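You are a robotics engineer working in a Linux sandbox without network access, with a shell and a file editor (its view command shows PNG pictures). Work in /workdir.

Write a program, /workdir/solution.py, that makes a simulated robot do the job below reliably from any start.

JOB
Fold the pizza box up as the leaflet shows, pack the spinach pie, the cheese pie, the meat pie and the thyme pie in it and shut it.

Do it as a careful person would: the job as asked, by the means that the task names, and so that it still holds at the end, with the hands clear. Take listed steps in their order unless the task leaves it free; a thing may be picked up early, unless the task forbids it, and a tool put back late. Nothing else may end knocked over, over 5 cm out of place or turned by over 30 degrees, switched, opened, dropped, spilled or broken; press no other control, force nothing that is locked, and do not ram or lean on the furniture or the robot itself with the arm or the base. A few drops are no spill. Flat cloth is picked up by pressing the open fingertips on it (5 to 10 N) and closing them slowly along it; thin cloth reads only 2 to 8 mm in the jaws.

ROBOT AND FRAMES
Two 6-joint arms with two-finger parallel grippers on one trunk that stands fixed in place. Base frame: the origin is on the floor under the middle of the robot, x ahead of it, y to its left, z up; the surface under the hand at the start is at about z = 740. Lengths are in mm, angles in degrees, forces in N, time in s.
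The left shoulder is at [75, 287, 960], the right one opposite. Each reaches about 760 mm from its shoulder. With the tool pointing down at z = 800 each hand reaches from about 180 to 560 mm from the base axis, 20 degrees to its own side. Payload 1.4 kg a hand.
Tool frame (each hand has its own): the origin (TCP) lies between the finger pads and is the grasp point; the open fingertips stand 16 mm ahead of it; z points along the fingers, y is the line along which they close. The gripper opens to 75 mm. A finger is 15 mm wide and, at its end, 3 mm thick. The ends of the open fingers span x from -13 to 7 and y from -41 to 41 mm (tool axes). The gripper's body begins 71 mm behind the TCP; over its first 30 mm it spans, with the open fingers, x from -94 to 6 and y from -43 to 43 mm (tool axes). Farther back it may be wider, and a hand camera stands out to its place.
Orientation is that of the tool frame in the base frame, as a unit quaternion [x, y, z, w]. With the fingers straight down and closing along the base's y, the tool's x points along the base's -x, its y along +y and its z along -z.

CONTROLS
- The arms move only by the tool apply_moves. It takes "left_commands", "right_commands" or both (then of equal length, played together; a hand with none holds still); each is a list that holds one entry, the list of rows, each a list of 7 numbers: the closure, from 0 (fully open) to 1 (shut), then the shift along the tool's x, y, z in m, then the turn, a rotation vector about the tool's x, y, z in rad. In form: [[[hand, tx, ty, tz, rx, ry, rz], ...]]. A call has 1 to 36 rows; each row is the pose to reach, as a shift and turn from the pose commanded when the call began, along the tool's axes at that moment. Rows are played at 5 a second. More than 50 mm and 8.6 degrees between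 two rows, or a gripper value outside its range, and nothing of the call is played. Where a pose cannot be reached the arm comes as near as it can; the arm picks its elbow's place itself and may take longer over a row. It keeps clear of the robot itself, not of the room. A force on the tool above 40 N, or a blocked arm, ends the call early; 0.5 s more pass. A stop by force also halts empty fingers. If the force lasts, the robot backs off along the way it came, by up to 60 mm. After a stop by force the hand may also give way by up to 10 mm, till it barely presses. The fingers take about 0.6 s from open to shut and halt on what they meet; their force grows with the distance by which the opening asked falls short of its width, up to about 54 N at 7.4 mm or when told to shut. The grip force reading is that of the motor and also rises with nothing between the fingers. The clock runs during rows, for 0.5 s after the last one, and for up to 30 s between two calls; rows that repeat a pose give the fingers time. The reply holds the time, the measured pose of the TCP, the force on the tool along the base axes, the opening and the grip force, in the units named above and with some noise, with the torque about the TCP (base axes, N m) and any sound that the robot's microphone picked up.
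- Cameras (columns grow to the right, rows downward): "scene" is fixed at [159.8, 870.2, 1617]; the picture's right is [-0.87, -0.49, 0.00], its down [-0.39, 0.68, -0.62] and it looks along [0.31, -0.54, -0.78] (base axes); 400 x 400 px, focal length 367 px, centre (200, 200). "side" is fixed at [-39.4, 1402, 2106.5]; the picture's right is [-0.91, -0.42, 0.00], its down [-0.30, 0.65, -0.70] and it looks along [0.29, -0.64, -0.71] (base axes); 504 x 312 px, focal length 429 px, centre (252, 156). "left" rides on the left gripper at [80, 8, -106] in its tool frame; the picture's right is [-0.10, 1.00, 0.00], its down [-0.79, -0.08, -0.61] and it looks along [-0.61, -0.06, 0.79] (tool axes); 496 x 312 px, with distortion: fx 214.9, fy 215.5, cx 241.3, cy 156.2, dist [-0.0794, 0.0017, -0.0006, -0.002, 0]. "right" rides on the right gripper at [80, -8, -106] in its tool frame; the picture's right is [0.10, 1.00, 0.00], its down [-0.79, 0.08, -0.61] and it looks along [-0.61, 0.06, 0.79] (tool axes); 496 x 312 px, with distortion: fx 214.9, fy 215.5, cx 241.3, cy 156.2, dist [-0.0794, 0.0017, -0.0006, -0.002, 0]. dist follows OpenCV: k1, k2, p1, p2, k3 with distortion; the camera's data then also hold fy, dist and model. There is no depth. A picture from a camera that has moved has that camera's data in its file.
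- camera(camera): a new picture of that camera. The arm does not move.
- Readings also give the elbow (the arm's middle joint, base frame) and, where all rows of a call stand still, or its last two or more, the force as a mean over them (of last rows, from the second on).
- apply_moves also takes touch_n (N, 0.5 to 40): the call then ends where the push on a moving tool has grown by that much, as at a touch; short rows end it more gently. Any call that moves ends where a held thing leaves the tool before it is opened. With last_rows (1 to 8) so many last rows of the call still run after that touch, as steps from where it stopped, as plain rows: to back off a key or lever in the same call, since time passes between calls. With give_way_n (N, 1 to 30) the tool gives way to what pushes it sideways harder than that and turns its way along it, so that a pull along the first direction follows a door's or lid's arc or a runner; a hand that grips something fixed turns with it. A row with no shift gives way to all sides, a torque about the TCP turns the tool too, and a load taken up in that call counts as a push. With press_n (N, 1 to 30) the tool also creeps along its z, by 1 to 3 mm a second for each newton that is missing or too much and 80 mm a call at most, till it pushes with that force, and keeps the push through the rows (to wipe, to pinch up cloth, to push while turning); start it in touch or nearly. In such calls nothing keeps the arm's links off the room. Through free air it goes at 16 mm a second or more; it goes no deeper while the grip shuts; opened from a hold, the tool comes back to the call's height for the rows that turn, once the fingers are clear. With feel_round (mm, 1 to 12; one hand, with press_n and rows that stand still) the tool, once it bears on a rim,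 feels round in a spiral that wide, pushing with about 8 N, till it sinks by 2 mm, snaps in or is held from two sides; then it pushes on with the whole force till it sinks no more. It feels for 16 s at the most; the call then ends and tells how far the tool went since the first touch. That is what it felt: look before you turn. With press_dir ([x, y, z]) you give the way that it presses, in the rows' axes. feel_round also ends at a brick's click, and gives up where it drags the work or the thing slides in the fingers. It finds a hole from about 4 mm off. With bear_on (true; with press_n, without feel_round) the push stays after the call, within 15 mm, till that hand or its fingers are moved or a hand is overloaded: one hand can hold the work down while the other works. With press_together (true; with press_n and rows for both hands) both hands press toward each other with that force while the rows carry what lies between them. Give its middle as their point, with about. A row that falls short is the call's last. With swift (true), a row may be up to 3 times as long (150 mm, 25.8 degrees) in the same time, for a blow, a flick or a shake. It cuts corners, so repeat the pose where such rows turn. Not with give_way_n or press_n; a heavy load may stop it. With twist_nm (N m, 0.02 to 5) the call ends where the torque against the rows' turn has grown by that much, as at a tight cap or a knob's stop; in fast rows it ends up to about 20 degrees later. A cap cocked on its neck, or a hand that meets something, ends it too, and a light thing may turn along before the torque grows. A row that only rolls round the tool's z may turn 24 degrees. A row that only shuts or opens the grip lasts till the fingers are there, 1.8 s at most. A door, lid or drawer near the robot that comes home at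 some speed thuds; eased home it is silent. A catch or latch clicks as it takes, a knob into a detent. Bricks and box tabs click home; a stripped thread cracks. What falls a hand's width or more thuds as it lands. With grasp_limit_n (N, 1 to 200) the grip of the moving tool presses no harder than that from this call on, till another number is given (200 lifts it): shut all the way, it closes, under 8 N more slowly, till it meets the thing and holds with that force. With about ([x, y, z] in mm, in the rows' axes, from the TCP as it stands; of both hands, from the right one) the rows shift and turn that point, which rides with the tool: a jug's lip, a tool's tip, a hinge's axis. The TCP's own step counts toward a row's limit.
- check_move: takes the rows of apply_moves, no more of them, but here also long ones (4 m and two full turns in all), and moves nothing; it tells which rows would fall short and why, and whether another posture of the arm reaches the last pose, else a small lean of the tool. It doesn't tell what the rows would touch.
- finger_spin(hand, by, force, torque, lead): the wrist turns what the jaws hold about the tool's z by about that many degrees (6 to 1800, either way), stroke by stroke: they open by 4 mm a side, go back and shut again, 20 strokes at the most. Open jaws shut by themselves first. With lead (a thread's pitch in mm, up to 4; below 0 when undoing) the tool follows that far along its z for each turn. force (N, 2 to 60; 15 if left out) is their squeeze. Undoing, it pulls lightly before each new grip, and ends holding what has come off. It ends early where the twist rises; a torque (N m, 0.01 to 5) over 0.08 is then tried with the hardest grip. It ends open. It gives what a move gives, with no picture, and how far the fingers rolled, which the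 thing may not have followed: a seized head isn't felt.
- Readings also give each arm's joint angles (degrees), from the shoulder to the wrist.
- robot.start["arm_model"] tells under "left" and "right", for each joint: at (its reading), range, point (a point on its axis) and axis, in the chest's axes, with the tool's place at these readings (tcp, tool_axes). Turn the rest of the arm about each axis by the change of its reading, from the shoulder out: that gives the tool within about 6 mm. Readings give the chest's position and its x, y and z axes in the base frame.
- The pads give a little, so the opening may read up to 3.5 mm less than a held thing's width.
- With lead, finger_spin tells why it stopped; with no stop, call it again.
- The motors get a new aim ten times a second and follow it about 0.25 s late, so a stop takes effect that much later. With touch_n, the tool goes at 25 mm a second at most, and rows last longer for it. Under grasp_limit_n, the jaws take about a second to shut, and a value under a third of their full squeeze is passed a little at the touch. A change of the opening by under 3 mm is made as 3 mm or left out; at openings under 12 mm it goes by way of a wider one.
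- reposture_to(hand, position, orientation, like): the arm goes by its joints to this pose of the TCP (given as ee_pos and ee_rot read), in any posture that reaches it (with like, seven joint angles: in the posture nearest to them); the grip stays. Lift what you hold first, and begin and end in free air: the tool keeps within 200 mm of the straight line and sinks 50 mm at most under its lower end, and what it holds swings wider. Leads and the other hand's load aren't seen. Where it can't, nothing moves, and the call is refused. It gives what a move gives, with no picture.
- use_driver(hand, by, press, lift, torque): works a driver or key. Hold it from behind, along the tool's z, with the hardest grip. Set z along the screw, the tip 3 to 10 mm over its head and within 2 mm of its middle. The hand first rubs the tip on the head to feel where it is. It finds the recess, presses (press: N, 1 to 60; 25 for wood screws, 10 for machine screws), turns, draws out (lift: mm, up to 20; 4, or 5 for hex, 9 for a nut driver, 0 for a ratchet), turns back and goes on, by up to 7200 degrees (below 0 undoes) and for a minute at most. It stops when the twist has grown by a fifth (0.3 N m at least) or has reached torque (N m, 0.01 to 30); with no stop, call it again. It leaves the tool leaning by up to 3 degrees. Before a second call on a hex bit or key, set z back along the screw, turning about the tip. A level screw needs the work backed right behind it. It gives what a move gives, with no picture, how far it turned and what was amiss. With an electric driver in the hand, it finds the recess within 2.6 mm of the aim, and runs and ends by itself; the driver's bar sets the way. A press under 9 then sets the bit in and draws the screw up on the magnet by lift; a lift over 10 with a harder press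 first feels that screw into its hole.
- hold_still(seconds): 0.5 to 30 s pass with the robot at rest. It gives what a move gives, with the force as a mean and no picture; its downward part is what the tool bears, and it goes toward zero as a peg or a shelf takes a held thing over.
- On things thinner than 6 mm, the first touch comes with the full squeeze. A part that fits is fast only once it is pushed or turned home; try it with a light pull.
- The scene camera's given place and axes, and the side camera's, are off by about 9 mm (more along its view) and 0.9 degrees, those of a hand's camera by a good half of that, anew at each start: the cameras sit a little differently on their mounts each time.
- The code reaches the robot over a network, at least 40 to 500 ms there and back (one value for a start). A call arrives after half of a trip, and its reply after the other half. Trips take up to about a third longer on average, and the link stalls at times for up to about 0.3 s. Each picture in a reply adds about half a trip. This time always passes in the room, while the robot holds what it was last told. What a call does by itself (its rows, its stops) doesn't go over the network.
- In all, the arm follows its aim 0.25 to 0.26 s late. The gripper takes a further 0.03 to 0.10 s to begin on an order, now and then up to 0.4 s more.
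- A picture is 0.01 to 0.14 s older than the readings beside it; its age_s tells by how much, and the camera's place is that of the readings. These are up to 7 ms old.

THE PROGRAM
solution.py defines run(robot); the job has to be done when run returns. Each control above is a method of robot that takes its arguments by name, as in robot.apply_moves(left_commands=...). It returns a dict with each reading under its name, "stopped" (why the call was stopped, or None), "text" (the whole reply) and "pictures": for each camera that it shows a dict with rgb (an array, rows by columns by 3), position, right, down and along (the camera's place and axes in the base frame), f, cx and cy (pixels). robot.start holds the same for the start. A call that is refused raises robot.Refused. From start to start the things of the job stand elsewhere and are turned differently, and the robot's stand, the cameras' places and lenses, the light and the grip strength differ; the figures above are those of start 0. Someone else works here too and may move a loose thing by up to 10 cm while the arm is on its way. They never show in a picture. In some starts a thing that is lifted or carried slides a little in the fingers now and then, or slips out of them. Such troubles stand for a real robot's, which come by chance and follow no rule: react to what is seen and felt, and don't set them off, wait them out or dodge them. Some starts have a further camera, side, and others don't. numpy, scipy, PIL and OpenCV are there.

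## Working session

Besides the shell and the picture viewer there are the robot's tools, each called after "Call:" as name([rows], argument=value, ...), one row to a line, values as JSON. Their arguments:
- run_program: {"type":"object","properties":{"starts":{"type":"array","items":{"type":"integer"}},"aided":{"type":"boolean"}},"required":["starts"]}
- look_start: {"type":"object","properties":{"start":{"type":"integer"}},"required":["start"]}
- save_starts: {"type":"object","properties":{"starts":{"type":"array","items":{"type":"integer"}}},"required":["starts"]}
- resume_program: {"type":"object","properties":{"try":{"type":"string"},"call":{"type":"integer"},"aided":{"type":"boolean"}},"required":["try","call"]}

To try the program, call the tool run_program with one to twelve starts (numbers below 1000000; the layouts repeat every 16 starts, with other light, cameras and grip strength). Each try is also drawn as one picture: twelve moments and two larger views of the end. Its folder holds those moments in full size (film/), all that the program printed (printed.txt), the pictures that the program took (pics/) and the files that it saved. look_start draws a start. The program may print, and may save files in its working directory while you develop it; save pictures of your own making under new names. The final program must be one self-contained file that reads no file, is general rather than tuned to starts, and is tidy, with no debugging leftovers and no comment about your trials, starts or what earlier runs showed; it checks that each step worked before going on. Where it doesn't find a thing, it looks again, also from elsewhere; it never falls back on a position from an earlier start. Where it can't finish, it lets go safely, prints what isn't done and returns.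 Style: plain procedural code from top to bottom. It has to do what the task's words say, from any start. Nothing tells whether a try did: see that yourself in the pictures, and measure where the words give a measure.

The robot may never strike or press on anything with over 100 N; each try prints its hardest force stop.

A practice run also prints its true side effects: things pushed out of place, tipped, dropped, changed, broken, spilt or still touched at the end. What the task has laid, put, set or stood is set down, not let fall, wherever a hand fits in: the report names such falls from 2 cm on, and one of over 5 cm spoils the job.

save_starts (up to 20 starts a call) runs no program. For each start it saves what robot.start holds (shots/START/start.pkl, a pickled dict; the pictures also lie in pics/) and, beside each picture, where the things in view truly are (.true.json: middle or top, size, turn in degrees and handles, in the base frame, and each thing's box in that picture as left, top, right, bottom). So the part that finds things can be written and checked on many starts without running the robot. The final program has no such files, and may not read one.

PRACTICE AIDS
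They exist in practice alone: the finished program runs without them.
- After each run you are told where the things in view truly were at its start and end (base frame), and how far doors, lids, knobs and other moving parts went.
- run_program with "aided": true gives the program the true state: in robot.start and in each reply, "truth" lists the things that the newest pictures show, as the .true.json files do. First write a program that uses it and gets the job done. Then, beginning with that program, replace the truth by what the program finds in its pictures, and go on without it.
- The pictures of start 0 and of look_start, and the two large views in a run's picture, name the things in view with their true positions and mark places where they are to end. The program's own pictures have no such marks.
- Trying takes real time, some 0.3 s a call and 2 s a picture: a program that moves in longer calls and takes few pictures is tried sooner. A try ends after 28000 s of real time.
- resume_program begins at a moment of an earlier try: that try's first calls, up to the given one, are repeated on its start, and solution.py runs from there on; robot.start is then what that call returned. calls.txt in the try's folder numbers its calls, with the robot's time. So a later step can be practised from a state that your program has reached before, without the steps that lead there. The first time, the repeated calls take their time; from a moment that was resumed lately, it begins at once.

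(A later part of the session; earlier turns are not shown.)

```bash
cd /workdir && cat src/60_pies.py && cat t_grip.py && cat t_pie.py
```

```text
# ---------------------------------------------------------------- the tray

def see_tray(job, near, reach, distance=290):
    """Looks for the tray with the right hand's camera. Tells if it is seen."""
    if not view_from(job, "right", level(near, 0), distance):
        return False
    place, score = find_tray(job, look(job, "right")[0], np.asarray(near, float), reach)
    if score > 0.42:
        job.tray = place
    return score > 0.42


def locate_tray(job):
    """Finds the tray, searching the table to the right of the box if it isn't where it is expected."""
    spots = [(x, y) for y in (-150, -300, -20) for x in (420, 600)]
    if job.tray is None:
        place, score = find_tray(job, look(job, "scene")[0], np.array([480.0, -200.0]), 300)
        first = [place[:2]] if score > 0.35 else []
    else:
        first = [job.tray[:2]]
    for spot in first + spots:
        if see_tray(job, spot, 200, 350) and see_tray(job, job.tray[:2], 50):
            if not job.tray_touched:
                job.tray_home = job.tray.copy()
            return
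    raise Failed("the tray is not to be found")


def rim_grip(place, style, rise):
    """The pose with the jaws astride one of the tray's four rims."""
    quarter, side, lean, back = style
    out = turn(UP, place[2] + quarter)[:, 0]
    ahead = side * cross(out, UP)
    R = tool_axes(rising(ahead, lean - 90), side * out)
    return level(place, TRAY_FLOOR + 2.5 + rise) + (94 if quarter % 180 else 84) * out - back * ahead - R @ TIP, R


def slide_tray(job, goal):
    """Slides the tray by its rim to a place."""
    hand = "right"
    for _ in range(4):
        goal[2] = job.tray[2] + (goal[2] - job.tray[2] + 90) % 180 - 90
        if np.linalg.norm((goal - job.tray) * (1, 1, 1.5)) < 16:
            return
        way = np.degrees(np.arctan2(*(goal - job.tray)[1::-1])) - job.tray[2]
        quarters = sorted((0, 90, 180, 270), key=lambda quarter: -abs(np.cos(np.radians(quarter - way))))
        styles = [(quarter, side, lean, back) for back in (0, 55) for lean in (0, 12, 24, 34, 42)
                  for quarter in quarters for side in (1, -1)]
        style = choose(job, hand, styles, lambda style: [(*rim_grip(place, style, rise), 24)
                                                         for place in (job.tray, goal) for rise in (70, 0)], 14)
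        if style is None:
            raise Failed("the tray's rim is out of reach")
        travel(job, hand, *rim_grip(job.tray, style, 110), 75)
        place, score = find_tray(job, look(job, hand)[0], job.tray[:2], 30)
        LOGP('   slide', style, goal, place, '%.2f' % score)
        place[2] = job.tray[2] + (place[2] - job.tray[2] + 90) % 180 - 90
        if score > 0.3 and abs(place[2] - job.tray[2]) < 8:
            start, job.tray, job.tray_touched = place, place, True
            follow(job, hand, [(*rim_grip(start, style, 30), 24)], speed=14, grasp_limit_n=200)
            touch_down(job, hand, *rim_grip(start, style, 0), 24, 3)
            follow(job, hand, [(*rim_grip(start, style, 1), 24)], rest=0)
            settle(job, hand, *rim_grip(start, style, 0), 24, within=1.5)
            move_jaws(job, hand, 0, 5)
            if 0.5 < opening_of(job, hand) < 8:
                follow(job, hand, [(*rim_grip(start + share * (goal - start), style, 3), 0)
                                   for share in np.linspace(0, 1, 5)], speed=8, spin=2)
                settle(job, hand, *rim_grip(goal, style, 1), 0, within=3)
                job.tray = goal.copy()
            move_jaws(job, hand, 22, 3)
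            follow(job, hand, [(*rim_grip(job.tray, style, 70), 22)])
        locate_tray(job)
    raise Failed("the tray does not slide to its place")


def clear_tray(job):
    """Slides the tray, if need be, out of the way of the box's front and well within reach."""
    x = max(FRONT_PLACE[0], job.table_edge + 115)
    front = placed(panel_frames(np.r_[x, FRONT_PLACE[1:], np.zeros(14)]), EDGE_PANEL, EDGE_POINT)[EDGE_PANEL >= NAMES.index("front")]

    def trouble(place):
        reach = np.linalg.norm(place[:2] - job.arm["right"].points[0][:2])
        crowding = max(0, 35 - from_tray(place, front)) + max(0, 20 - from_tray(place, level((x, FRONT_PLACE[1] - 160), 0)))
        return np.linalg.norm(place - job.tray) + 6 * crowding + 6 * max(0, reach - 550)

    places = [job.tray + (dx, dy, 0) for dx in range(-150, 41, 10) for dy in range(-240, 41, 10)]
    places = [place for place in places if min(job.tray[0], job.table_edge + 120) <= place[0] <= max(job.tray[0], job.far_limit - 130)]
    goal = min(places, key=trouble)
    felt = job.tray[1] + (TRAY @ turn(UP, job.tray[2])[:2, :2].T)[:, 1].min() + 10
    while goal[1] - 75 < felt and tap(job, "right", level((min(goal[0], 480), felt - 32), 0)):
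        felt -= 32
    goal = min((place for place in places if place[1] - 75 >= felt), key=trouble)
    LOGP('tray', job.tray, 'felt', felt, 'goal', goal)
    if np.linalg.norm(goal - job.tray) > 24:
        slide_tray(job, goal)


def push_box(job, length):
    """Pushes the box back by its front wall."""
    def pose_at(style, v, height):
        R = heading(job) @ turn(UP, -style[1]) @ tool_axes(rising(np.array([0, 1, 0]), style[0] - 90), (-1, 0, 0))
        return at(job, 0, v, height) - R @ TIP, R, 0

    path = [(-125, 85), (-125, 25), (length - 106, 25), (length - 125, 25), (length - 135, 85)]
    style = choose(job, "right", [(lean, swing) for lean in (30, 40) for swing in (0, 20, 35)],
                   lambda style: [pose_at(style, *place) for place in path[:2]] + [pose_at(style, path[2][0], 110)], 12)
    if style is None:
        raise Failed("the front wall is out of reach")
    travel(job, "right", *pose_at(style, *path[0]))
    recheck(job, "right")
    follow(job, "right", [pose_at(style, *place) for place in path[1:]], speed=7)
    for index, value in enumerate(at(job, 0, length, 0)[:2]):
        loosen(job, index, 10, value)
    unsettle(job, 0, 6)
    look_at_lid(job)


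def return_tray(job):
    """Puts the tray back where it stood."""
    if not job.tray_touched:
        return
    locate_tray(job)
    if np.linalg.norm(job.tray[:2] - job.tray_home[:2]) < 16 and abs((job.tray[2] - job.tray_home[2] + 90) % 180 - 90) < 10:
        return
    box = placed(panel_frames(job.x[BOX]), EDGE_PANEL, EDGE_POINT)
    length = next((length for length in range(0, 400, 5) if from_tray(job.tray_home, box + length * heading(job)[:, 1]) > 22), 0)
    if length:
        push_box(job, length + 8)
    slide_tray(job, job.tray_home.copy())


# ---------------------------------------------------------------- the pies

GENTLE = 1.5
# A crust stands out by so much less on the box's card than on the tray.
ON_CARD = 0.14
SLOTS = [(30, 34), (-42, 34), (30, -38), (-42, -38)]
SLOTS += [(u, v) for u in (-55, -25, 10, 50) for v in (-52, -10, 25, 58)]


def floor_at(job, point):
    """The height of what a pie at this point stands on."""
    if from_tray(job.tray, level(point, 0)) == 0:
        return TRAY_FLOOR
    return 2 * HALF_CARD if from_card(panel_frames(job.x[BOX]), level(point, HALF_CARD)) == 0 else 0.0


def in_box(job, point):
    return np.abs((point[:2] - job.x[:2]) @ heading(job)[:2, :2]).max() < 62


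def pie_grip(point, floor, way, lean, rise):
    """The pose with the pads round a pie's middle, the fingers leaning toward a direction."""
    ahead = turn(UP, way)[:, 0]
    R = tool_axes(rising(ahead, lean - 90), cross(UP, ahead))
    return level(point, floor + 3.5 + rise) + (1 + 0.13 * lean) * ahead - R @ TIP, R


def pie_ways(name, place):
    """The directions from which a pie can be taken by two parallel sides, each with the point between those."""
    if name == "spinach":
        return [(place[2] + corner + side, place[:2] + 6 * turn(UP, place[2] + corner)[:2, 0])
                for corner in (0, 120, 240) for side in (90, -90)]
    return [(place[2] + way, place[:2]) for way in range(0, 360, 90 if name == "meat" else 15)]


def packed_places(job):
    return [at(job, *spot, 0)[:2] for spot in job.packed.values()]


def see_pie(job, name, first):
    """Finds a pie, looking first round one point, then all round the tray and the box. Gives it and the others seen."""
    tray, box = job.tray[:2], job.x[:2]
    spots = [first, tray, box, (tray + box) / 2] + [tray + step for step in ((0, -120), (-120, 0), (120, 0), (0, 120))]
    for sure, spot in [(sure, spot) for sure in (0.56, 0.42) for spot in spots]:
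        if not view_from(job, "right", level(spot, 0), 290):
            continue
        view = look(job, "right")[0]
        found = {each: find_pie(job, view, each, spot, 130, floor_at(job, spot)) for each in PIES}
        place, score = found.pop(name)
        LOGP('   see', name, spot, '%.2f' % score, place, when=score < 0.56)
        if score <= sure and spot is first and in_box(job, first):
            place, score = find_pie(job, view, name, first, 18, 2 * HALF_CARD)
            score += 0.15
        if 0.2 < score <= sure - ON_CARD * in_box(job, place) and view_from(job, "right", level(place, 0), 230):
            place, score = find_pie(job, look(job, "right")[0], name, place[:2], 25, floor_at(job, place))
            LOGP('   closer %.2f' % score, place)
        if score > sure - ON_CARD * in_box(job, place) and all(np.linalg.norm(place[:2] - other) > 30 for other in packed_places(job)):
            return place, [other[:2] for other, fit in found.values() if fit > 0.42]
    raise Failed("the %s pie is not to be found" % name)


def beyond_rim(place, half, points):
    """How far points lie outside an oblong; below 0 they are inside it."""
    out = np.abs((points - place[:2]) @ turn(UP, place[2])[:2, :2]) - half
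    return np.linalg.norm(np.maximum(out, 0), axis=-1) + np.minimum(out.max(-1), 0)


def finger_room(job, way, point, lean, opening, others):
    """The room that the open fingers have round a point, to other pies, to the tray's rim and to the box's walls."""
    def fingers(*lengthwise):
        return np.array([turn(UP, way)[:2, :2] @ (x, side * (opening / 2 + 4)) for x in lengthwise for side in (1, -1)]) + point

    rooms = [np.linalg.norm(fingers(-14, 0, 10) - other, axis=1).min() - 29 for other in others]
    for place, half, height in ((job.tray, (85, 95), 14), (job.x[:3], (95, 98), 55)):
        ends = fingers(-8 - height * np.tan(np.radians(lean)), 0, 4 + height * np.tan(np.radians(42 - lean)))
        rooms.append((np.sign(beyond_rim(place, half, point)) * beyond_rim(place, half, ends)).min() - 3)
    return min(rooms)


def grip_style(job, ways, floor, opening, others, leans):
    """The handiest of the directions (with their points) and leans for the right hand to stand astride a pie."""
    def awkwardness(style):
        way, point, lean = style
        away = point - job.arm["right"].points[0][:2]
        askew = abs((way - np.degrees(np.arctan2(away[1], away[0])) + 180) % 360 - 180)
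        return 0.4 * askew + abs(lean - leans[0]) + 12 * max(0, 7 - finger_room(job, *style, opening, others))

    styles = sorted([(way, point, lean) for way, point in ways for lean in leans], key=awkwardness)
    return choose(job, "right", styles[:60], lambda style: [(*pie_grip(style[1], floor, style[0], style[2], rise), opening)
                                                            for rise in (70, 0)], 6)


def slot_style(job, opening, lean):
    """A free place in the box, and how the hand stands there, leaning as nearly by so much as may be."""
    others = packed_places(job)
    leans = [lean] + [each for each in (0, 8, 16, 22, 28, 34) if each != lean]
    for slot in SLOTS:
        point = at(job, *slot, 0)[:2]
        if all(np.linalg.norm(point - other) > 63 for other in others):
            ways = [(job.x[2] + way, point) for way in range(-30, 121, 15)]
            if style := grip_style(job, ways, 2 * HALF_CARD, opening, others, leans):
                return style
    raise Failed("no free place in the box is in reach")


def carry_pie(job, name, place, others, missed):
    """Takes a pie gently, not from a direction that has missed it, and sets it down in the box. Gives where it should now be."""
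    hand, floor = "right", floor_at(job, place)
    wide, width = (74, 54.5) if name == "spinach" else (68, 48.6)
    lean = slot_style(job, wide - 5, 10)[2]
    ways, leans = pie_ways(name, place), [lean, 0, 8, 16, 22, 28, 34, 40]
    untried = [option for option in ways if all(abs((option[0] - way + 90) % 180 - 90) > 25 for way in missed)]
    style = grip_style(job, untried, floor, wide, others, leans) or grip_style(job, ways, floor, wide, others, leans)
    if style is None:
        raise Failed("the %s pie is out of reach" % name)
    way, point, lean = style
    slot_way, slot, slot_lean = slot_style(job, wide - 5, lean)
    travel(job, hand, *pie_grip(point, floor, way, lean, 70), 75)
    seen, score = find_pie(job, look(job, hand)[0], name, place[:2], 25, floor)
    LOGP(name, 'take %.0f %d' % (way, lean), seen - place, '%.2f' % score, 'put %.0f %d' % (slot_way, slot_lean), to_box(job, level(slot, 0))[:2])
    if score < 0.38:
        return place[:2]
    way, point = min(pie_ways(name, seen if PIES[name][1] else np.r_[seen[:2], way]), key=lambda option: abs((option[0] - way + 180) % 360 - 180))
    follow(job, hand, [(*pie_grip(point, floor, way, lean, 26), wide)], speed=12, grasp_limit_n=200)
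    settle(job, hand, *pie_grip(point, floor, way, lean, 26), wide, within=1.5)
    grip = pie_grip(point, floor, way, lean, 0)
    touch_down(job, hand, *grip, wide, floor + 0.5 + 4 * np.sin(np.radians(lean)))
    follow(job, hand, [(grip[0] + UP, grip[1], wide)], rest=0)
    settle(job, hand, *grip, wide, within=1.5)
    move_jaws(job, hand, 0, 14, grasp_limit_n=GENTLE)
    LOGP('   gripped', opening_of(job, hand), job.reading['right_grip_force'])
    follow(job, hand, [(*pie_grip(point, floor, way, lean, 14), 0)], speed=5, rest=4)
    LOGP('   lifted', opening_of(job, hand), job.reading['right_grip_force'])
    if not width - 12 < opening_of(job, hand) < width + 9:
        if opening_of(job, hand) > 20:
            follow(job, hand, [(*pie_grip(point, floor, way, lean, 4), 0)], speed=5)
            move_jaws(job, hand, wide, 5)
        nudge(job, hand, 56 * UP)
        missed.append(way)
        job.tray_touched = True
        return point
    slot_way, low = way + (slot_way - way + 180) % 360 - 180, 1.5 + 26 * abs(np.sin(np.radians(slot_lean - lean)))
    path = [pie_grip(point, floor, way, lean, 30)]
    for share in np.linspace(0, 1, 13):
        spot = point + share * (slot - point)
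        from_box = np.linalg.norm(np.maximum(np.abs((spot - job.x[:2]) @ heading(job)[:2, :2]) - 104, 0))
        path.append(pie_grip(spot, floor, way + share * (slot_way - way), lean + share * (slot_lean - lean), np.interp(from_box, (55, 110), (66, 30))))
    down = pie_grip(slot, 2 * HALF_CARD, slot_way, slot_lean, low)
    stopped = follow(job, hand, [(*step, 0) for step in path], speed=11, leeway=True)
    LOGP('   held', opening_of(job, hand), job.reading['right_grip_force'])
    if stopped and "left the tool" in stopped:
        nudge(job, hand, 15 * UP)
        return pose(job, hand)[0][:2]
    if stopped:
        follow(job, hand, [(*path[-1], 0)])
    settle(job, hand, *path[-1], 0, tries=1, within=2)
    nudge(job, hand, down[0] + 6 * UP - path[-1][0])
    settle(job, hand, *down, 0, within=1.5)
    move_jaws(job, hand, wide - 5, 5)
    nudge(job, hand, 66 * UP, grasp_limit_n=200)
    return slot


def pack_pie(job, name):
    """Carries a pie over till it is seen to lie well inside the box."""
    if name in job.packed:
        return
    locate_tray(job)
    spot, missed = job.tray[:2], []
    for attempt in range(7):
        unsettle(job, 1.5, 0.3)
        observe(job, "scene")
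        place, others = see_pie(job, name, spot)
        if in_box(job, place):
            job.packed[name] = (place[:2] - job.x[:2]) @ heading(job)[:2, :2]
            LOGP('   packed', to_box(job, level(place, 0))[:2], [(t['centre'], t['tilt']) for t in [job.robot.truth.get(name + ' pie')] if t])
            return
        if attempt:
            locate_tray(job)
        spot = carry_pie(job, name, place, others, missed)
    raise Failed("the %s pie does not get into the box" % name)
import pickle,numpy as np,sys
np.set_printoptions(precision=1,suppress=True,linewidth=200)
run,s,n0,n1=sys.argv[1],*map(int,sys.argv[2:5])
M=pickle.load(open(f'/workdir/runs/{run}_start{s}/moves.pkl','rb'))
for m in M:
    if n0<=m['n']<=n1:
        r=m['read']; h=m['hand']; print(' ',m['n'],h[0],np.array(r[h+'_ee_pos']),np.array(r.get(h+'_mean force',r[h+'_wrist_force'])),'op',r[h+'_opening'],'gf',r[h+'_grip_force'],(m['stop'] or '')[:60])
import glob,re,sys,collections
D=collections.defaultdict(list)
for run in sys.argv[1:]:
  for f in sorted(glob.glob(f'runs/{run}_start*/log.txt')):
    name=None
    for l in open(f):
        m=re.match(r'(\w+) take',l)
        if m: name=m[1]; D[name].append([f.split('start')[1].split('/')[0]])
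        m=re.match(r' +(gripped|lifted|held) ([\d.]+) ([\d.-]+)',l)
        if m: D[name][-1].append('%.0f/%s'%(float(m[2]),m[3]))
for n,v in D.items(): print(n,' | '.join(' '.join(x) for x in v))
```

```bash
cd /workdir && cat src/10_arm.py | head -150; wc src/*.py; cat final.sh
```

```text
# ---------------------------------------------------------------- the arms

JOINTS = [0, 1, 3, 4, 5, 6]
LINK_MASS = np.array([1.2, 0.8, 0.45, 0.4, 0.7])
# How an arm differs from its readings: joint offsets, joint scale, sag per N m,
# place and lean of its foot, place and lean of its camera.
OFFSET, SCALE, SAG, FOOT, MOUNT = slice(0, 6), slice(6, 12), slice(12, 16), slice(16, 22), slice(22, 28)
ARM_MEAN = np.r_[np.zeros(12), 0.0, 0.4, 0.6, 0.3, np.zeros(12)]
ARM_SPREAD = np.r_[[2.0] * 3, [3.0] * 3, [1.0] * 6, 0.2, 0.4, 0.6, 0.6, 9, 7, 4, 1, 1.2, 1, 4, 4, 4, 0.5, 0.5, 0.5]
MID_JOINTS = np.array([0, 20, 90, 60, 90, 0])


def make_arm(start, hand):
    model = start["arm_model"][hand]
    chest, axes = np.array(start["chest position"]), np.array(start["chest axes"]).T
    return SimpleNamespace(
        at=np.array(model["at"])[JOINTS], range=np.array(model["range"])[JOINTS],
        points=np.array(model["point"])[JOINTS] @ axes.T + chest,
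        axes=unit(np.array(model["axis"])[JOINTS] @ axes.T), tcp=axes @ model["tcp"] + chest,
        R=Rotation.from_matrix(axes @ np.array(model["tool_axes"]).T).as_matrix())


def forward(arm, q):
    """The tool's place and axes, and each joint's place and axis, at these joint angles."""
    R, t = np.eye(3), np.zeros(3)
    points, axes = np.empty((6, 3)), np.empty((6, 3))
    for i in range(6):
        points[i], axes[i] = R @ arm.points[i] + t, R @ arm.axes[i]
        R = R @ turn(arm.axes[i], q[i] - arm.at[i])
        t = points[i] - R @ arm.points[i]
    return R @ arm.tcp + t, R @ arm.R, points, axes


def weight_torques(p, R, points, axes):
    centres = np.vstack([(points[1:4] + points[2:5]) / 2, points[5], p + R @ [-40, 0, -80]])
    arms = [LINK_MASS[j - 1:] @ (centres[j - 1:] - points[j]) for j in range(1, 5)]
    return 9.81e-3 * (cross(np.array(arms), -UP) * axes[1:5]).sum(1)


def true_forward(arm, errors, q):
    """Where the tool truly is when the joints read q."""
    sag = np.r_[0, errors[SAG] * weight_torques(*forward(arm, q)), 0]
    p, R, points, axes = forward(arm, q + errors[OFFSET] + errors[SCALE] * (q - MID_JOINTS) / 100 + sag)
    lean, foot = from_vector(errors[FOOT][3:]), arm.points[0]
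    shift = foot + errors[FOOT][:3] - lean @ foot
    return lean @ p + shift, lean @ R, points @ lean.T + shift, axes @ lean.T


def error_effects(arm, errors, q, point):
    """Shift (mm) and turn (degrees) of a point on the tool for a unit of each of the arm's errors."""
    p, R, points, axes = true_forward(arm, errors, q)
    joint = np.vstack([np.radians(cross(axes, point - points)).T, axes.T])
    foot = np.eye(6)
    foot[:3, 3:] = np.radians(cross(np.eye(3), point - arm.points[0])).T
    return np.hstack([joint, joint * (q - MID_JOINTS) / 100, joint[:, 1:5] * weight_torques(p, R, points, axes),
                      foot, np.zeros((6, 6))])


def inverse(arm, errors, p, R, q):
    """Joint readings that bring the tool truly to a pose, and how far they fall short of it."""
    for _ in range(40):
        now, axes_now, points, axes = true_forward(arm, errors, q)
        miss = np.r_[p - now, 3.5 * to_vector(R @ axes_now.T)]
        if np.linalg.norm(miss) < 0.1:
            break
        J = np.vstack([np.radians(cross(axes, now - points)).T, 3.5 * axes.T])
        step = np.linalg.solve(J.T @ J + 0.005 * np.eye(6), J.T @ miss)
        moved = np.clip(q + step * min(1, 25 / np.abs(step).max()), arm.range[:, 0] + 1, arm.range[:, 1] - 1)
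        if np.abs(moved - q).max() < 0.005:
            break
        q = moved
    return q, np.linalg.norm(miss)


    55    254   1557 src/00_head.py
    74    498   3572 src/10_arm.py
    98    633   4428 src/20_box.py
   385   2534  19554 src/30_see.py
   285   1768  12765 src/40_move.py
   864   5879  42235 src/50_steps.py
   311   2211  16288 src/60_pies.py
   169    802   6413 src/70_job.py
    28    117    997 src/75_run.py
    97    493   6539 src/80_dev.py
  2366  15189 114348 total
#!/bin/bash
# builds the clean program as final.py
cd /workdir; cat src/[0-7]*.py | grep -v -E '^\s*(LOGP|DEBUG|TELL|AFTER|keep|DONE|FAILED)\(' > final.py; python3 -m pyflakes final.py 2>/dev/null; python3 -c "import ast;ast.parse(open('final.py').read())" && wc -l final.py
```

```bash
cd /workdir && grep -n -E "take|gripped|lifted|held|packed" runs/077_start109/log.txt | cut -c1-170; cat src/40_move.py
```

```text
31:   #494 row 1 (right hand): the held thing left the tool
32:   #496 row 4 (right hand): the held thing left the tool
34:   #500 row 11 (right hand): the held thing left the tool
61:spinach take -58 28 [-1. -3. -8.] 0.74 put 54 28 [30. 34.]
63:   gripped 56.5 1.3
64:   lifted 52.0 2.3
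65:   held 52.0 2.0
66:   packed [33.3 29.6] []
67:cheese take 330 16 [1. 1. 0.] 0.79 put 54 16 [-42.  34.]
69:   gripped 45.6 2.9
70:   lifted 45.6 2.8
71:   held 45.4 2.5
72:   packed [-43.9  33.4] []
73:meat take 8 16 [-1. -5.  4.] 0.84 put 54 16 [ 30. -38.]
75:   gripped 49.8 0.5
76:   lifted 39.7 8.9
77:   held 40.0 6.3
79:   packed [ 28.9 -46. ] []
80:thyme take 330 10 [2. 3. 0.] 0.79 put 54 10 [-42. -38.]
82:   gripped 45.1 3.2
83:   lifted 45.1 3.2
84:   held 45.1 3.3
85:   packed [-43.2 -37.3] []
104:The box is folded, packed and shut.
# ---------------------------------------------------------------- moving
# Poses are true ones; the estimate of the arm's errors turns them into commands.

TIP = np.array([2.0, 0.0, 16.0])
STIFFNESS = np.array([160.0, 80.0, 80.0, 12.0, 10.5, 11.0])
TRUNK = (np.array([-150.0, -430.0, 800.0]), np.array([152.0, 430.0, 850.0]))
TRAY_BLOCK = np.array([87.0, 97.0, 24.0])


def begin(robot):
    start = robot.start
    job = SimpleNamespace(robot=robot, arm={hand: make_arm(start, hand) for hand in HANDS},
                          q={}, aim={}, told={}, grip={}, clicks=0, setbacks=0, tray=None, tray_home=None, tray_touched=False, packed={})
    job.x = np.r_[np.zeros(17), ARM_MEAN, ARM_MEAN, np.zeros(12)]
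    job.P = np.diag(np.r_[30, 30, 4, [0.2] * 14, ARM_SPREAD, ARM_SPREAD, FIXED_SPREAD, FIXED_SPREAD] ** 2)
    note(job, start)
    for hand in HANDS:
        resume(job, hand)
        job.grip[hand] = start[hand + "_opening"]
    return job


def note(job, reply):
    job.reading = reply
    for hand in HANDS:
        q = np.array(reply[hand + "_joint angles"])[JOINTS]
        p, R, points, axes = forward(job.arm[hand], q)
        J = np.radians(cross(axes, p - points)).T
        job.q[hand] = q + J.T @ np.linalg.solve(J @ J.T + 4 * np.eye(3), reply[hand + "_ee_pos"] - p)


def listen(job, reply):
    job.clicks += reply["text"].count("click")
    return reply


def resume(job, hand):
    """Takes the pose that the arm has for the one commanded, as at the start or after a stop."""
    job.aim[hand] = job.q[hand].copy()
    job.told[hand] = forward(job.arm[hand], job.q[hand])[:2]


def pose(job, hand):
    return true_forward(job.arm[hand], job.x[PART[hand]], job.q[hand])[:2]


def aimed_pose(job, hand):
    return true_forward(job.arm[hand], job.x[PART[hand]], job.aim[hand])[:2]


def opening_of(job, hand):
    return job.reading[hand + "_opening"]


def force_on(job, hand):
    return np.array(job.reading.get(hand + "_mean force", job.reading[hand + "_wrist_force"]))


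def solve(job, hand, p, R, q=None, within=1.0):
    """The joint readings for a pose, or None if it is out of reach."""
    q, miss = inverse(job.arm[hand], job.x[PART[hand]], p, R, job.aim[hand] if q is None else q)
    return q if miss < within else None


def hand_points(opening):
    """Points on the hand behind its fingertips, in tool axes."""
    points = [(x, y, z) for x in (6, -44, -94) for y in (-43, 0, 43) for z in (-71, -101)]
    points += [(x, side * (opening / 2 + out), -60) for side in (-1, 1) for x, out in ((6, 20), (-35, 15), (-72, 8))]
    points += [(92, y, z) for y in (-22, 22) for z in (-92, -122)] + [(45, 0, -112)]
    points += [(-44 + 40 * np.cos(a), 40 * np.sin(a), z) for a in np.arange(6) * np.pi / 3 for z in (-140, -190)]
    return np.array(points)


def from_block(points, low, high):
    return np.linalg.norm(np.maximum(np.maximum(low - points, points - high), 0), axis=-1).min()


def from_capsule(points, a, b, radius):
    share = np.clip((points - a) @ (b - a) / ((b - a) @ (b - a)), 0, 1)
    return np.linalg.norm(points - a - share[:, None] * (b - a), axis=1).min() - radius


def from_card(frames, points):
    return min(from_block((points - t) @ R, (*outline.min(0), -HALF_CARD), (*outline.max(0), HALF_CARD))
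               for R, t, outline in zip(*frames, OUTLINES))


def from_tray(place, points):
    return from_block((points - (*place[:2], TABLE)) @ turn(UP, place[2]), -TRAY_BLOCK, TRAY_BLOCK)


def clearance(job, hand, q, opening, frames, tips=False):
    """The room (mm) left between a hand and the robot, the table, the tray and the box."""
    p, R, joints, _ = true_forward(job.arm[hand], job.x[PART[hand]], q)
    points = hand_points(opening)
    if tips:
        points = np.vstack([points, [(x, y * opening / 2, z) for x, z in ((2, 16), (-25, -15)) for y in (-1, 1)]])
    points = points @ R.T + p
    other = HANDS[hand == "left"]
    room = [(from_block(points, *TRUNK) - 25) / 2, from_block(joints[3:5], *TRUNK) - 70, points[:, 2].min() - TABLE - 8,
            from_capsule(points, joints[0] - 70 * UP, joints[1], 96), from_capsule(points, joints[1], joints[2], 55),
            from_card(frames, points) - 6]
    room += [from_capsule(points, a, b, radius + 20) for a, b, radius in arm_capsules(job, other, job.q[other])]
    if job.tray is not None:
        room.append(from_tray(job.tray, points) - 8)
    return min(room)


def ease(job, hand, poses):
    """How much room and joint travel is left over a list of (place, axes, opening); below 0 it can't be done."""
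    q, least, limits, frames = MID_JOINTS * 1.0, np.inf, job.arm[hand].range, panel_frames(job.x[BOX])
    for p, R, opening in poses:
        q = solve(job, hand, p, R, q)
        if q is None:
            return -np.inf
        travel_left = min((q - limits[:, 0]).min() - 3, (limits[:, 1] - q).min() - 3, (q[2] - 25) / 2, 158 - q[2])
        least = min(least, 2 * travel_left, clearance(job, hand, q, opening, frames))
        if least < 0:
            break
    return least


def choose(job, hand, styles, poses_of, enough=20):
    """The first of the styles whose poses leave enough room, else the roomiest that can be done, else None."""
    best, most = None, 0
    for style in styles:
        room = ease(job, hand, poses_of(style))
        if room >= enough:
            return style
        if room >= most:
            best, most = style, room
    return best


def downward(job, hand, point, lean, roll):
    """Tool axes with the fingers leaning out from the arm's foot toward a point, rolled about their length."""
    away = point - job.arm[hand].points[0]
    return turn(UP, np.degrees(np.arctan2(away[1], away[0]))) @ turn((0, 1, 0), -lean) @ turn(UP, roll) \
        @ np.diag([-1.0, 1.0, -1.0])


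def check_rows(job, commands, count, leeway):
    """Makes sure that the arm can follow so many rows, though a few on the way may fall a little short.
    Tells if it reaches the last."""
    verdict = listen(job, job.robot.check_move(**commands))["text"]
    if "fall short" not in verdict:
        return True
    short = re.search(r"fall short: row ([\d, ]+).*?short by ([\d.]+) mm", verdict)
    rows = [int(row) for row in re.findall(r"\d+", short[1])] if short else [count]
    if not leeway and (count in rows or len(rows) > 4 or float(short[2]) > 7.5):
        raise Failed(verdict)
    LOGP('   short', verdict[:110])
    return count not in rows


def play(job, hand, steps, sliding=False, leeway=False, **options):
    """Plays a list of (joint readings, opening) as rows. Gives why it was stopped, or None.
    With sliding, card is meant to slide between the jaws, and the rows go on after a stop for that.
    With leeway, it is enough that the arm comes as near as it can."""
    steps = list(steps)
    while steps:
        (p0, R0), rows = job.told[hand], []
        for q, opening in steps[:36]:
            p, R = forward(job.arm[hand], q)[:2]
            rows.append([float(np.clip(1 - opening / 75, 0, 1)), *((p - p0) @ R0 / 1000).tolist(),
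                         *np.radians(to_vector(R0.T @ R)).tolist()])
            if np.linalg.norm(rows[-1][4:]) > 2.5:
                break
        commands = {hand + "_commands": [rows]}
        arrives = check_rows(job, commands, len(rows), leeway)
        reply = job.robot.apply_moves(**commands, **options)
        note(job, reply)
        listen(job, reply)
        job.told[hand], job.aim[hand], job.grip[hand] = (p, R), q, opening
        done = len(rows)
        if not arrives:
            resume(job, hand)
        if reply["stopped"]:
            for each in HANDS:
                resume(job, each)
            row = re.search(r"row (\d+).*left the tool", reply["stopped"])
            if not (sliding and row):
                return reply["stopped"]
            done = min(int(row[1]), done) - 1
            steps[done:done + 1] = [(q, steps[done][1]) for q in joint_steps(job.arm[hand], job.aim[hand], steps[done][0])]
        steps = steps[done:]
    return None


def follow(job, hand, way, speed=10.0, spin=4.0, rest=1, **options):
    """Goes along straight lines through the poses of way, each (place, axes, opening)."""
    q, (p0, R0), steps = job.aim[hand], aimed_pose(job, hand), []
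    for p, R, opening in way:
        swing = to_vector(R @ R0.T)
        count = int(max(np.linalg.norm(p - p0) / speed, np.linalg.norm(swing) / spin)) + 1
        for share in np.arange(1, count + 1) / count:
            q = solve(job, hand, p0 + share * (p - p0), from_vector(share * swing) @ R0, q, 4)
            if q is None:
                raise Failed("a pose is out of the %s arm's reach" % hand)
            steps.append((q, opening))
        p0, R0 = p, R
    return play(job, hand, steps + steps[-1:] * rest, **options)


def joint_steps(arm, q0, q):
    poses = [forward(arm, q0 + share * (q - q0))[:2] for share in np.linspace(0, 1, 11)]
    pace = max(max(np.linalg.norm(b[0] - a[0]) / 38, np.linalg.norm(to_vector(b[1] @ a[1].T)) / 7.5)
               for a, b in zip(poses, poses[1:]))
    count = int(10 * pace) + 1
    return [q0 + (q - q0) * (i + 1) / count for i in range(count)]


def lean_back(job, hand, point, degrees):
    """The turn that leans a hand at this point back toward its arm's foot, which lengthens its reach."""
    return turn(unit(cross(point - job.arm[hand].points[0], UP)), degrees)


def travel(job, hand, p, R, opening):
    """Goes by the joints through free air, as high and as far out as it must."""
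    if np.abs(job.aim[hand] - job.q[hand]).max() > 2:
        resume(job, hand)
    goals = (solve(job, hand, p, lean_back(job, hand, p, lean) @ R, MID_JOINTS * 1.0) for lean in (0, 6, 12, 18))
    q0, q = job.aim[hand], next((goal for goal in goals if goal is not None), None)
    if q is None:
        raise Failed("a pose is out of the %s arm's reach" % hand)
    frames, wide = panel_frames(job.x[BOX]), max(opening, job.grip[hand])
    needed = min(15, *(clearance(job, hand, end, wide, frames, True) - 3 for end in (q0, q)))
    paths = []
    for rise, out in ((0, 0), (6, 0), (12, 0), (4, 15), (20, 0), (12, 15), (8, 30), (30, 0), (20, 30), (42, 0)):
        lift = np.array([0, 0.6 * out - rise, -out, 0.6 * rise + 0.4 * out, 0, 0])
        stops = np.clip([q0, q0 + lift, q + lift, q] if rise else [q0, q], *(job.arm[hand].range + (1, -1)).T)
        path = [step for a, b in zip(stops, stops[1:]) for step in joint_steps(job.arm[hand], a, b)]
        paths.append((min(clearance(job, hand, step, wide, frames, True) for step in path), path))
        if paths[-1][0] >= needed:
            break
    room, path = max(paths, key=lambda option: option[0])
    if room < min(needed, 0) - 5:
        raise Failed("the %s hand has no free way" % hand)
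    if play(job, hand, [(step, opening) for step in path + path[-1:] * 2]):
        raise Failed("the %s hand was stopped on its way" % hand)


def bearing(job, hand, p, R, force, point):
    """The pose to command so that the soft arm rests at (p, R) and pushes with this force at the point."""
    q = solve(job, hand, p, R, within=4)
    if q is None:
        raise Failed("a pose is out of the %s arm's reach" % hand)
    arm, errors = job.arm[hand], job.x[PART[hand]]
    points, axes = true_forward(arm, errors, q)[2:]
    give = np.degrees(cross(axes, point - points) @ force / 1000 / STIFFNESS)
    return true_forward(arm, errors, q + give * min(1, 21 / (np.abs(give).max() + 1e-9)))[:2]


def pressing(job, hand, p, R, newtons, point):
    """As bearing, for a push down that spares the soft wrist as far as friction allows."""
    line = point - (p + R @ (-44, 0, -190))
    slant = line[:2] / -line[2]
    slant *= min(1, 0.2 / (np.linalg.norm(slant) + 1e-9))
    return bearing(job, hand, p, R, newtons * np.r_[slant, -1], point)


def settle(job, hand, p, R, opening, tries=2, within=1.0):
    """Takes out what the joints' friction leaves between the tool and a pose."""
    for _ in range(tries):
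        now, axes = pose(job, hand)
        if np.linalg.norm(now - p) < within and np.linalg.norm(to_vector(R @ axes.T)) < 0.6 * within:
            break
        aim, aim_axes = aimed_pose(job, hand)
        follow(job, hand, [(aim + p - now, R @ axes.T @ aim_axes, opening)])


def nudge(job, hand, step, **options):
    """Shifts the commanded pose slowly, keeping whatever it makes up for."""
    p, R = aimed_pose(job, hand)
    return follow(job, hand, [(p + step, R, job.grip[hand])], speed=4, **options)


def move_jaws(job, hand, opening, rest, **options):
    return follow(job, hand, [(*aimed_pose(job, hand), opening)], rest=rest, **options)


def look(job, *cameras):
    return [make_view(job, camera, listen(job, job.robot.camera(camera=camera))["pictures"][camera]) for camera in cameras]
```

```bash
cd /workdir && python3 t_pie.py 076 077; cat ep.py
```

```text
spinach 100 54/1.9 54/2.5 54/2.2 | 101 54/2.1 54/1.9 54/1.7 | 102 54/1.8 54/1.7 54/1.7 | 103 52/2.0 52/2.1 52/1.8 | 104 54/1.2 54/1.4 54/1.4 | 110 51/2.6 51/2.6 51/2.6 | 117 52/1.8 52/2.0 52/1.7 | 96 53/1.1 53/1.5 53/1.6 | 97 53/2.6 53/2.1 49/4.1 | 98 53/1.6 53/2.4 53/1.8 | 106 53/1.5 53/1.2 53/1.5 | 107 52/2.2 52/1.9 52/2.3 | 108 53/1.8 53/1.6 53/1.0 | 109 56/1.3 52/2.3 52/2.0 | 111 53/1.3 53/1.5 53/1.4 | 112 52/2.2 52/1.6 52/1.5 | 113 53/2.4 53/1.9 53/1.6 | 114 54/1.7 54/1.4 54/1.4 | 115 53/2.4 53/2.3 53/2.5 | 129 54/1.8 54/1.9 54/1.3 | 131 52/2.0 52/2.7 52/1.8 | 147 54/1.6 54/1.0 53/1.2
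cheese 100 49/1.1 49/1.1 49/0.8 | 101 44/2.8 44/3.1 44/3.4 | 102 45/3.3 45/2.9 45/2.8 | 103 49/1.2 49/1.1 49/1.4 | 104 45/3.0 45/3.5 45/2.9 | 110 46/2.8 46/2.7 46/3.1 | 117 49/0.5 46/2.7 46/2.6 | 96 45/3.4 45/3.3 45/2.7 | 97 46/2.9 46/3.3 46/2.5 | 98 45/3.1 45/3.1 45/3.8 | 106 44/3.3 44/3.4 44/3.2 | 107 45/2.8 45/2.8 45/3.4 | 108 46/2.1 46/1.2 46/1.9 | 109 46/2.9 46/2.8 45/2.5 | 111 45/2.5 45/3.0 45/2.6 | 112 45/3.1 45/2.6 45/3.4 | 113 45/3.1 45/3.8 45/3.1 | 114 42/4.5 42/5.0 42/5.3 | 115 45/2.5 45/2.5 45/2.4 | 129 45/3.3 45/3.9 45/3.6 | 131 49/0.6 49/0.8 48/1.2 | 147 45/3.0 45/3.1 45/2.9
meat 100 46/2.5 46/1.6 46/2.4 | 101 46/2.9 46/2.7 46/2.6 | 102 46/2.6 46/2.5 46/2.6 | 103 44/3.8 44/3.5 44/3.5 | 104 46/2.7 46/3.0 46/2.6 | 110 46/2.9 46/2.2 46/3.0 | 117 45/3.2 45/2.7 45/3.2 | 96 46/2.2 46/3.0 46/3.5 | 97 46/2.3 46/2.4 46/2.8 | 98 45/3.1 45/2.7 45/2.7 | 106 47/2.5 47/2.6 47/2.7 | 107 45/3.5 45/2.9 45/2.6 | 108 44/3.8 44/3.7 44/3.6 | 109 50/0.5 40/8.9 40/6.3 | 111 46/1.8 46/2.0 46/2.5 | 112 46/2.6 46/2.6 46/2.8 | 113 45/2.7 45/2.7 45/2.5 | 114 45/3.2 45/2.5 45/2.7 | 115 46/2.1 46/2.3 46/1.9 | 129 48/1.8 48/1.2 48/1.5 | 131 48/1.5 48/1.4 48/1.3 | 147 45/3.3 45/2.6 45/2.8
thyme 100 45/2.9 45/3.0 45/2.7 | 101 0/33.9 0/34.2 | 101 44/3.2 44/3.6 44/3.6 | 102 46/2.8 46/3.4 46/3.2 | 103 46/2.8 46/3.0 46/2.7 | 104 46/2.4 46/2.0 46/2.3 | 110 45/3.2 45/3.2 45/3.2 | 117 44/3.6 44/3.2 44/3.1 | 96 44/3.9 44/3.6 44/4.1 | 97 46/2.2 46/2.1 46/2.5 | 98 47/2.6 47/2.2 47/2.3 | 106 44/3.9 44/4.2 44/3.7 | 107 45/3.1 45/3.7 45/3.3 | 108 44/4.1 44/3.1 44/3.4 | 109 45/3.2 45/3.2 45/3.3 | 111 50/1.7 50/0.6 50/1.0 | 112 44/3.5 44/3.5 44/3.3 | 113 45/3.0 45/3.2 45/3.3 | 114 46/2.8 46/2.6 46/2.6 | 115 45/3.3 45/3.6 45/2.7 | 129 49/1.1 49/1.3 49/0.9 | 131 46/2.4 46/3.1 46/3.1 | 147 44/3.3 44/3.4 44/2.9
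import sys
def pie_truth(job,name):
    for cam in('right','scene'):
        look(job,cam)
        for t in job.robot.cam.get('truth') or []:
            if t['name']==name+' pie': return t
def approach(job,name):
    hand='right'; place,others=see_pie(job,name,job.tray[:2]); floor=TRAY_FLOOR
    wide=74 if name=='spinach' else 68
    way,point,lean=grip_style(job,pie_ways(name,place),floor,wide,others,[10,0,8,16,22,28,34,40])
    travel(job, hand, *pie_grip(point, floor, way, lean, 70), 75)
    seen, score = find_pie(job, look(job, hand)[0], name, place[:2], 25, floor)
    way, point = min(pie_ways(name, seen if PIES[name][1] else np.r_[seen[:2], way]), key=lambda option: abs((option[0] - way + 180) % 360 - 180))
    follow(job, hand, [(*pie_grip(point, floor, way, lean, 26), wide)], speed=12, grasp_limit_n=200)
    settle(job, hand, *pie_grip(point, floor, way, lean, 26), wide, within=1.5)
    grip = pie_grip(point, floor, way, lean, 0)
    touch_down(job, hand, *grip, wide, floor + 0.5 + 4 * np.sin(np.radians(lean)))
    follow(job, hand, [(grip[0] + UP, grip[1], wide)], rest=0)
    settle(job, hand, *grip, wide, within=1.5)
    return way,grip,wide
def step(job,o,rest=3,**k):
    s=move_jaws(job,'right',o,rest,**k)
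    return '%.1f/%.1f%s'%(opening_of(job,'right'),job.reading['right_grip_force'],'L' if s else '')
def run(robot):
    out=sys.stdout; sys.stdout=open('log.txt','w',buffering=1); res=[]
    job=spy_begin(robot); find_blank(job); park(job,'left')
    calibrate(job, "right", [(0, -150, 330, 0, 0), (0, -170, 280, 40, 10)]); locate_tray(job)
    for name in ('thyme','cheese','meat','spinach'):
        way,grip,wide=approach(job,name); t0=pie_truth(job,name); o=[]
        w=54.5 if name=='spinach' else 48.6
        for k,lim in enumerate((1.5,1.5,1.5,2.0,2.0)):
            off=turn(UP,way)@(0,(0,3,-3,0,0)[k],0)
            settle(job,'right',grip[0]+off,grip[1],wide,within=1.5)
            o.append('| '+step(job,0,14,grasp_limit_n=lim))
            st=follow(job,'right',[(grip[0]+off+14*UP,grip[1],0)],speed=5,rest=4); t=pie_truth(job,name)
            o.append('%.1f/%.1f%s z%.0f'%(opening_of(job,'right'),job.reading['right_grip_force'],'L'*bool(st),t['centre'][2]-t0['centre'][2]))
            follow(job,'right',[(grip[0]+off+2*UP,grip[1],0)],speed=5); step(job,wide,5)
        step(job,wide,5,grasp_limit_n=200); follow(job,'right',[(grip[0]+70*UP,grip[1],wide)])
        res.append(name+' '+' '.join(o))
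    dump(); sys.stdout=out; print('\n'.join(res))
```

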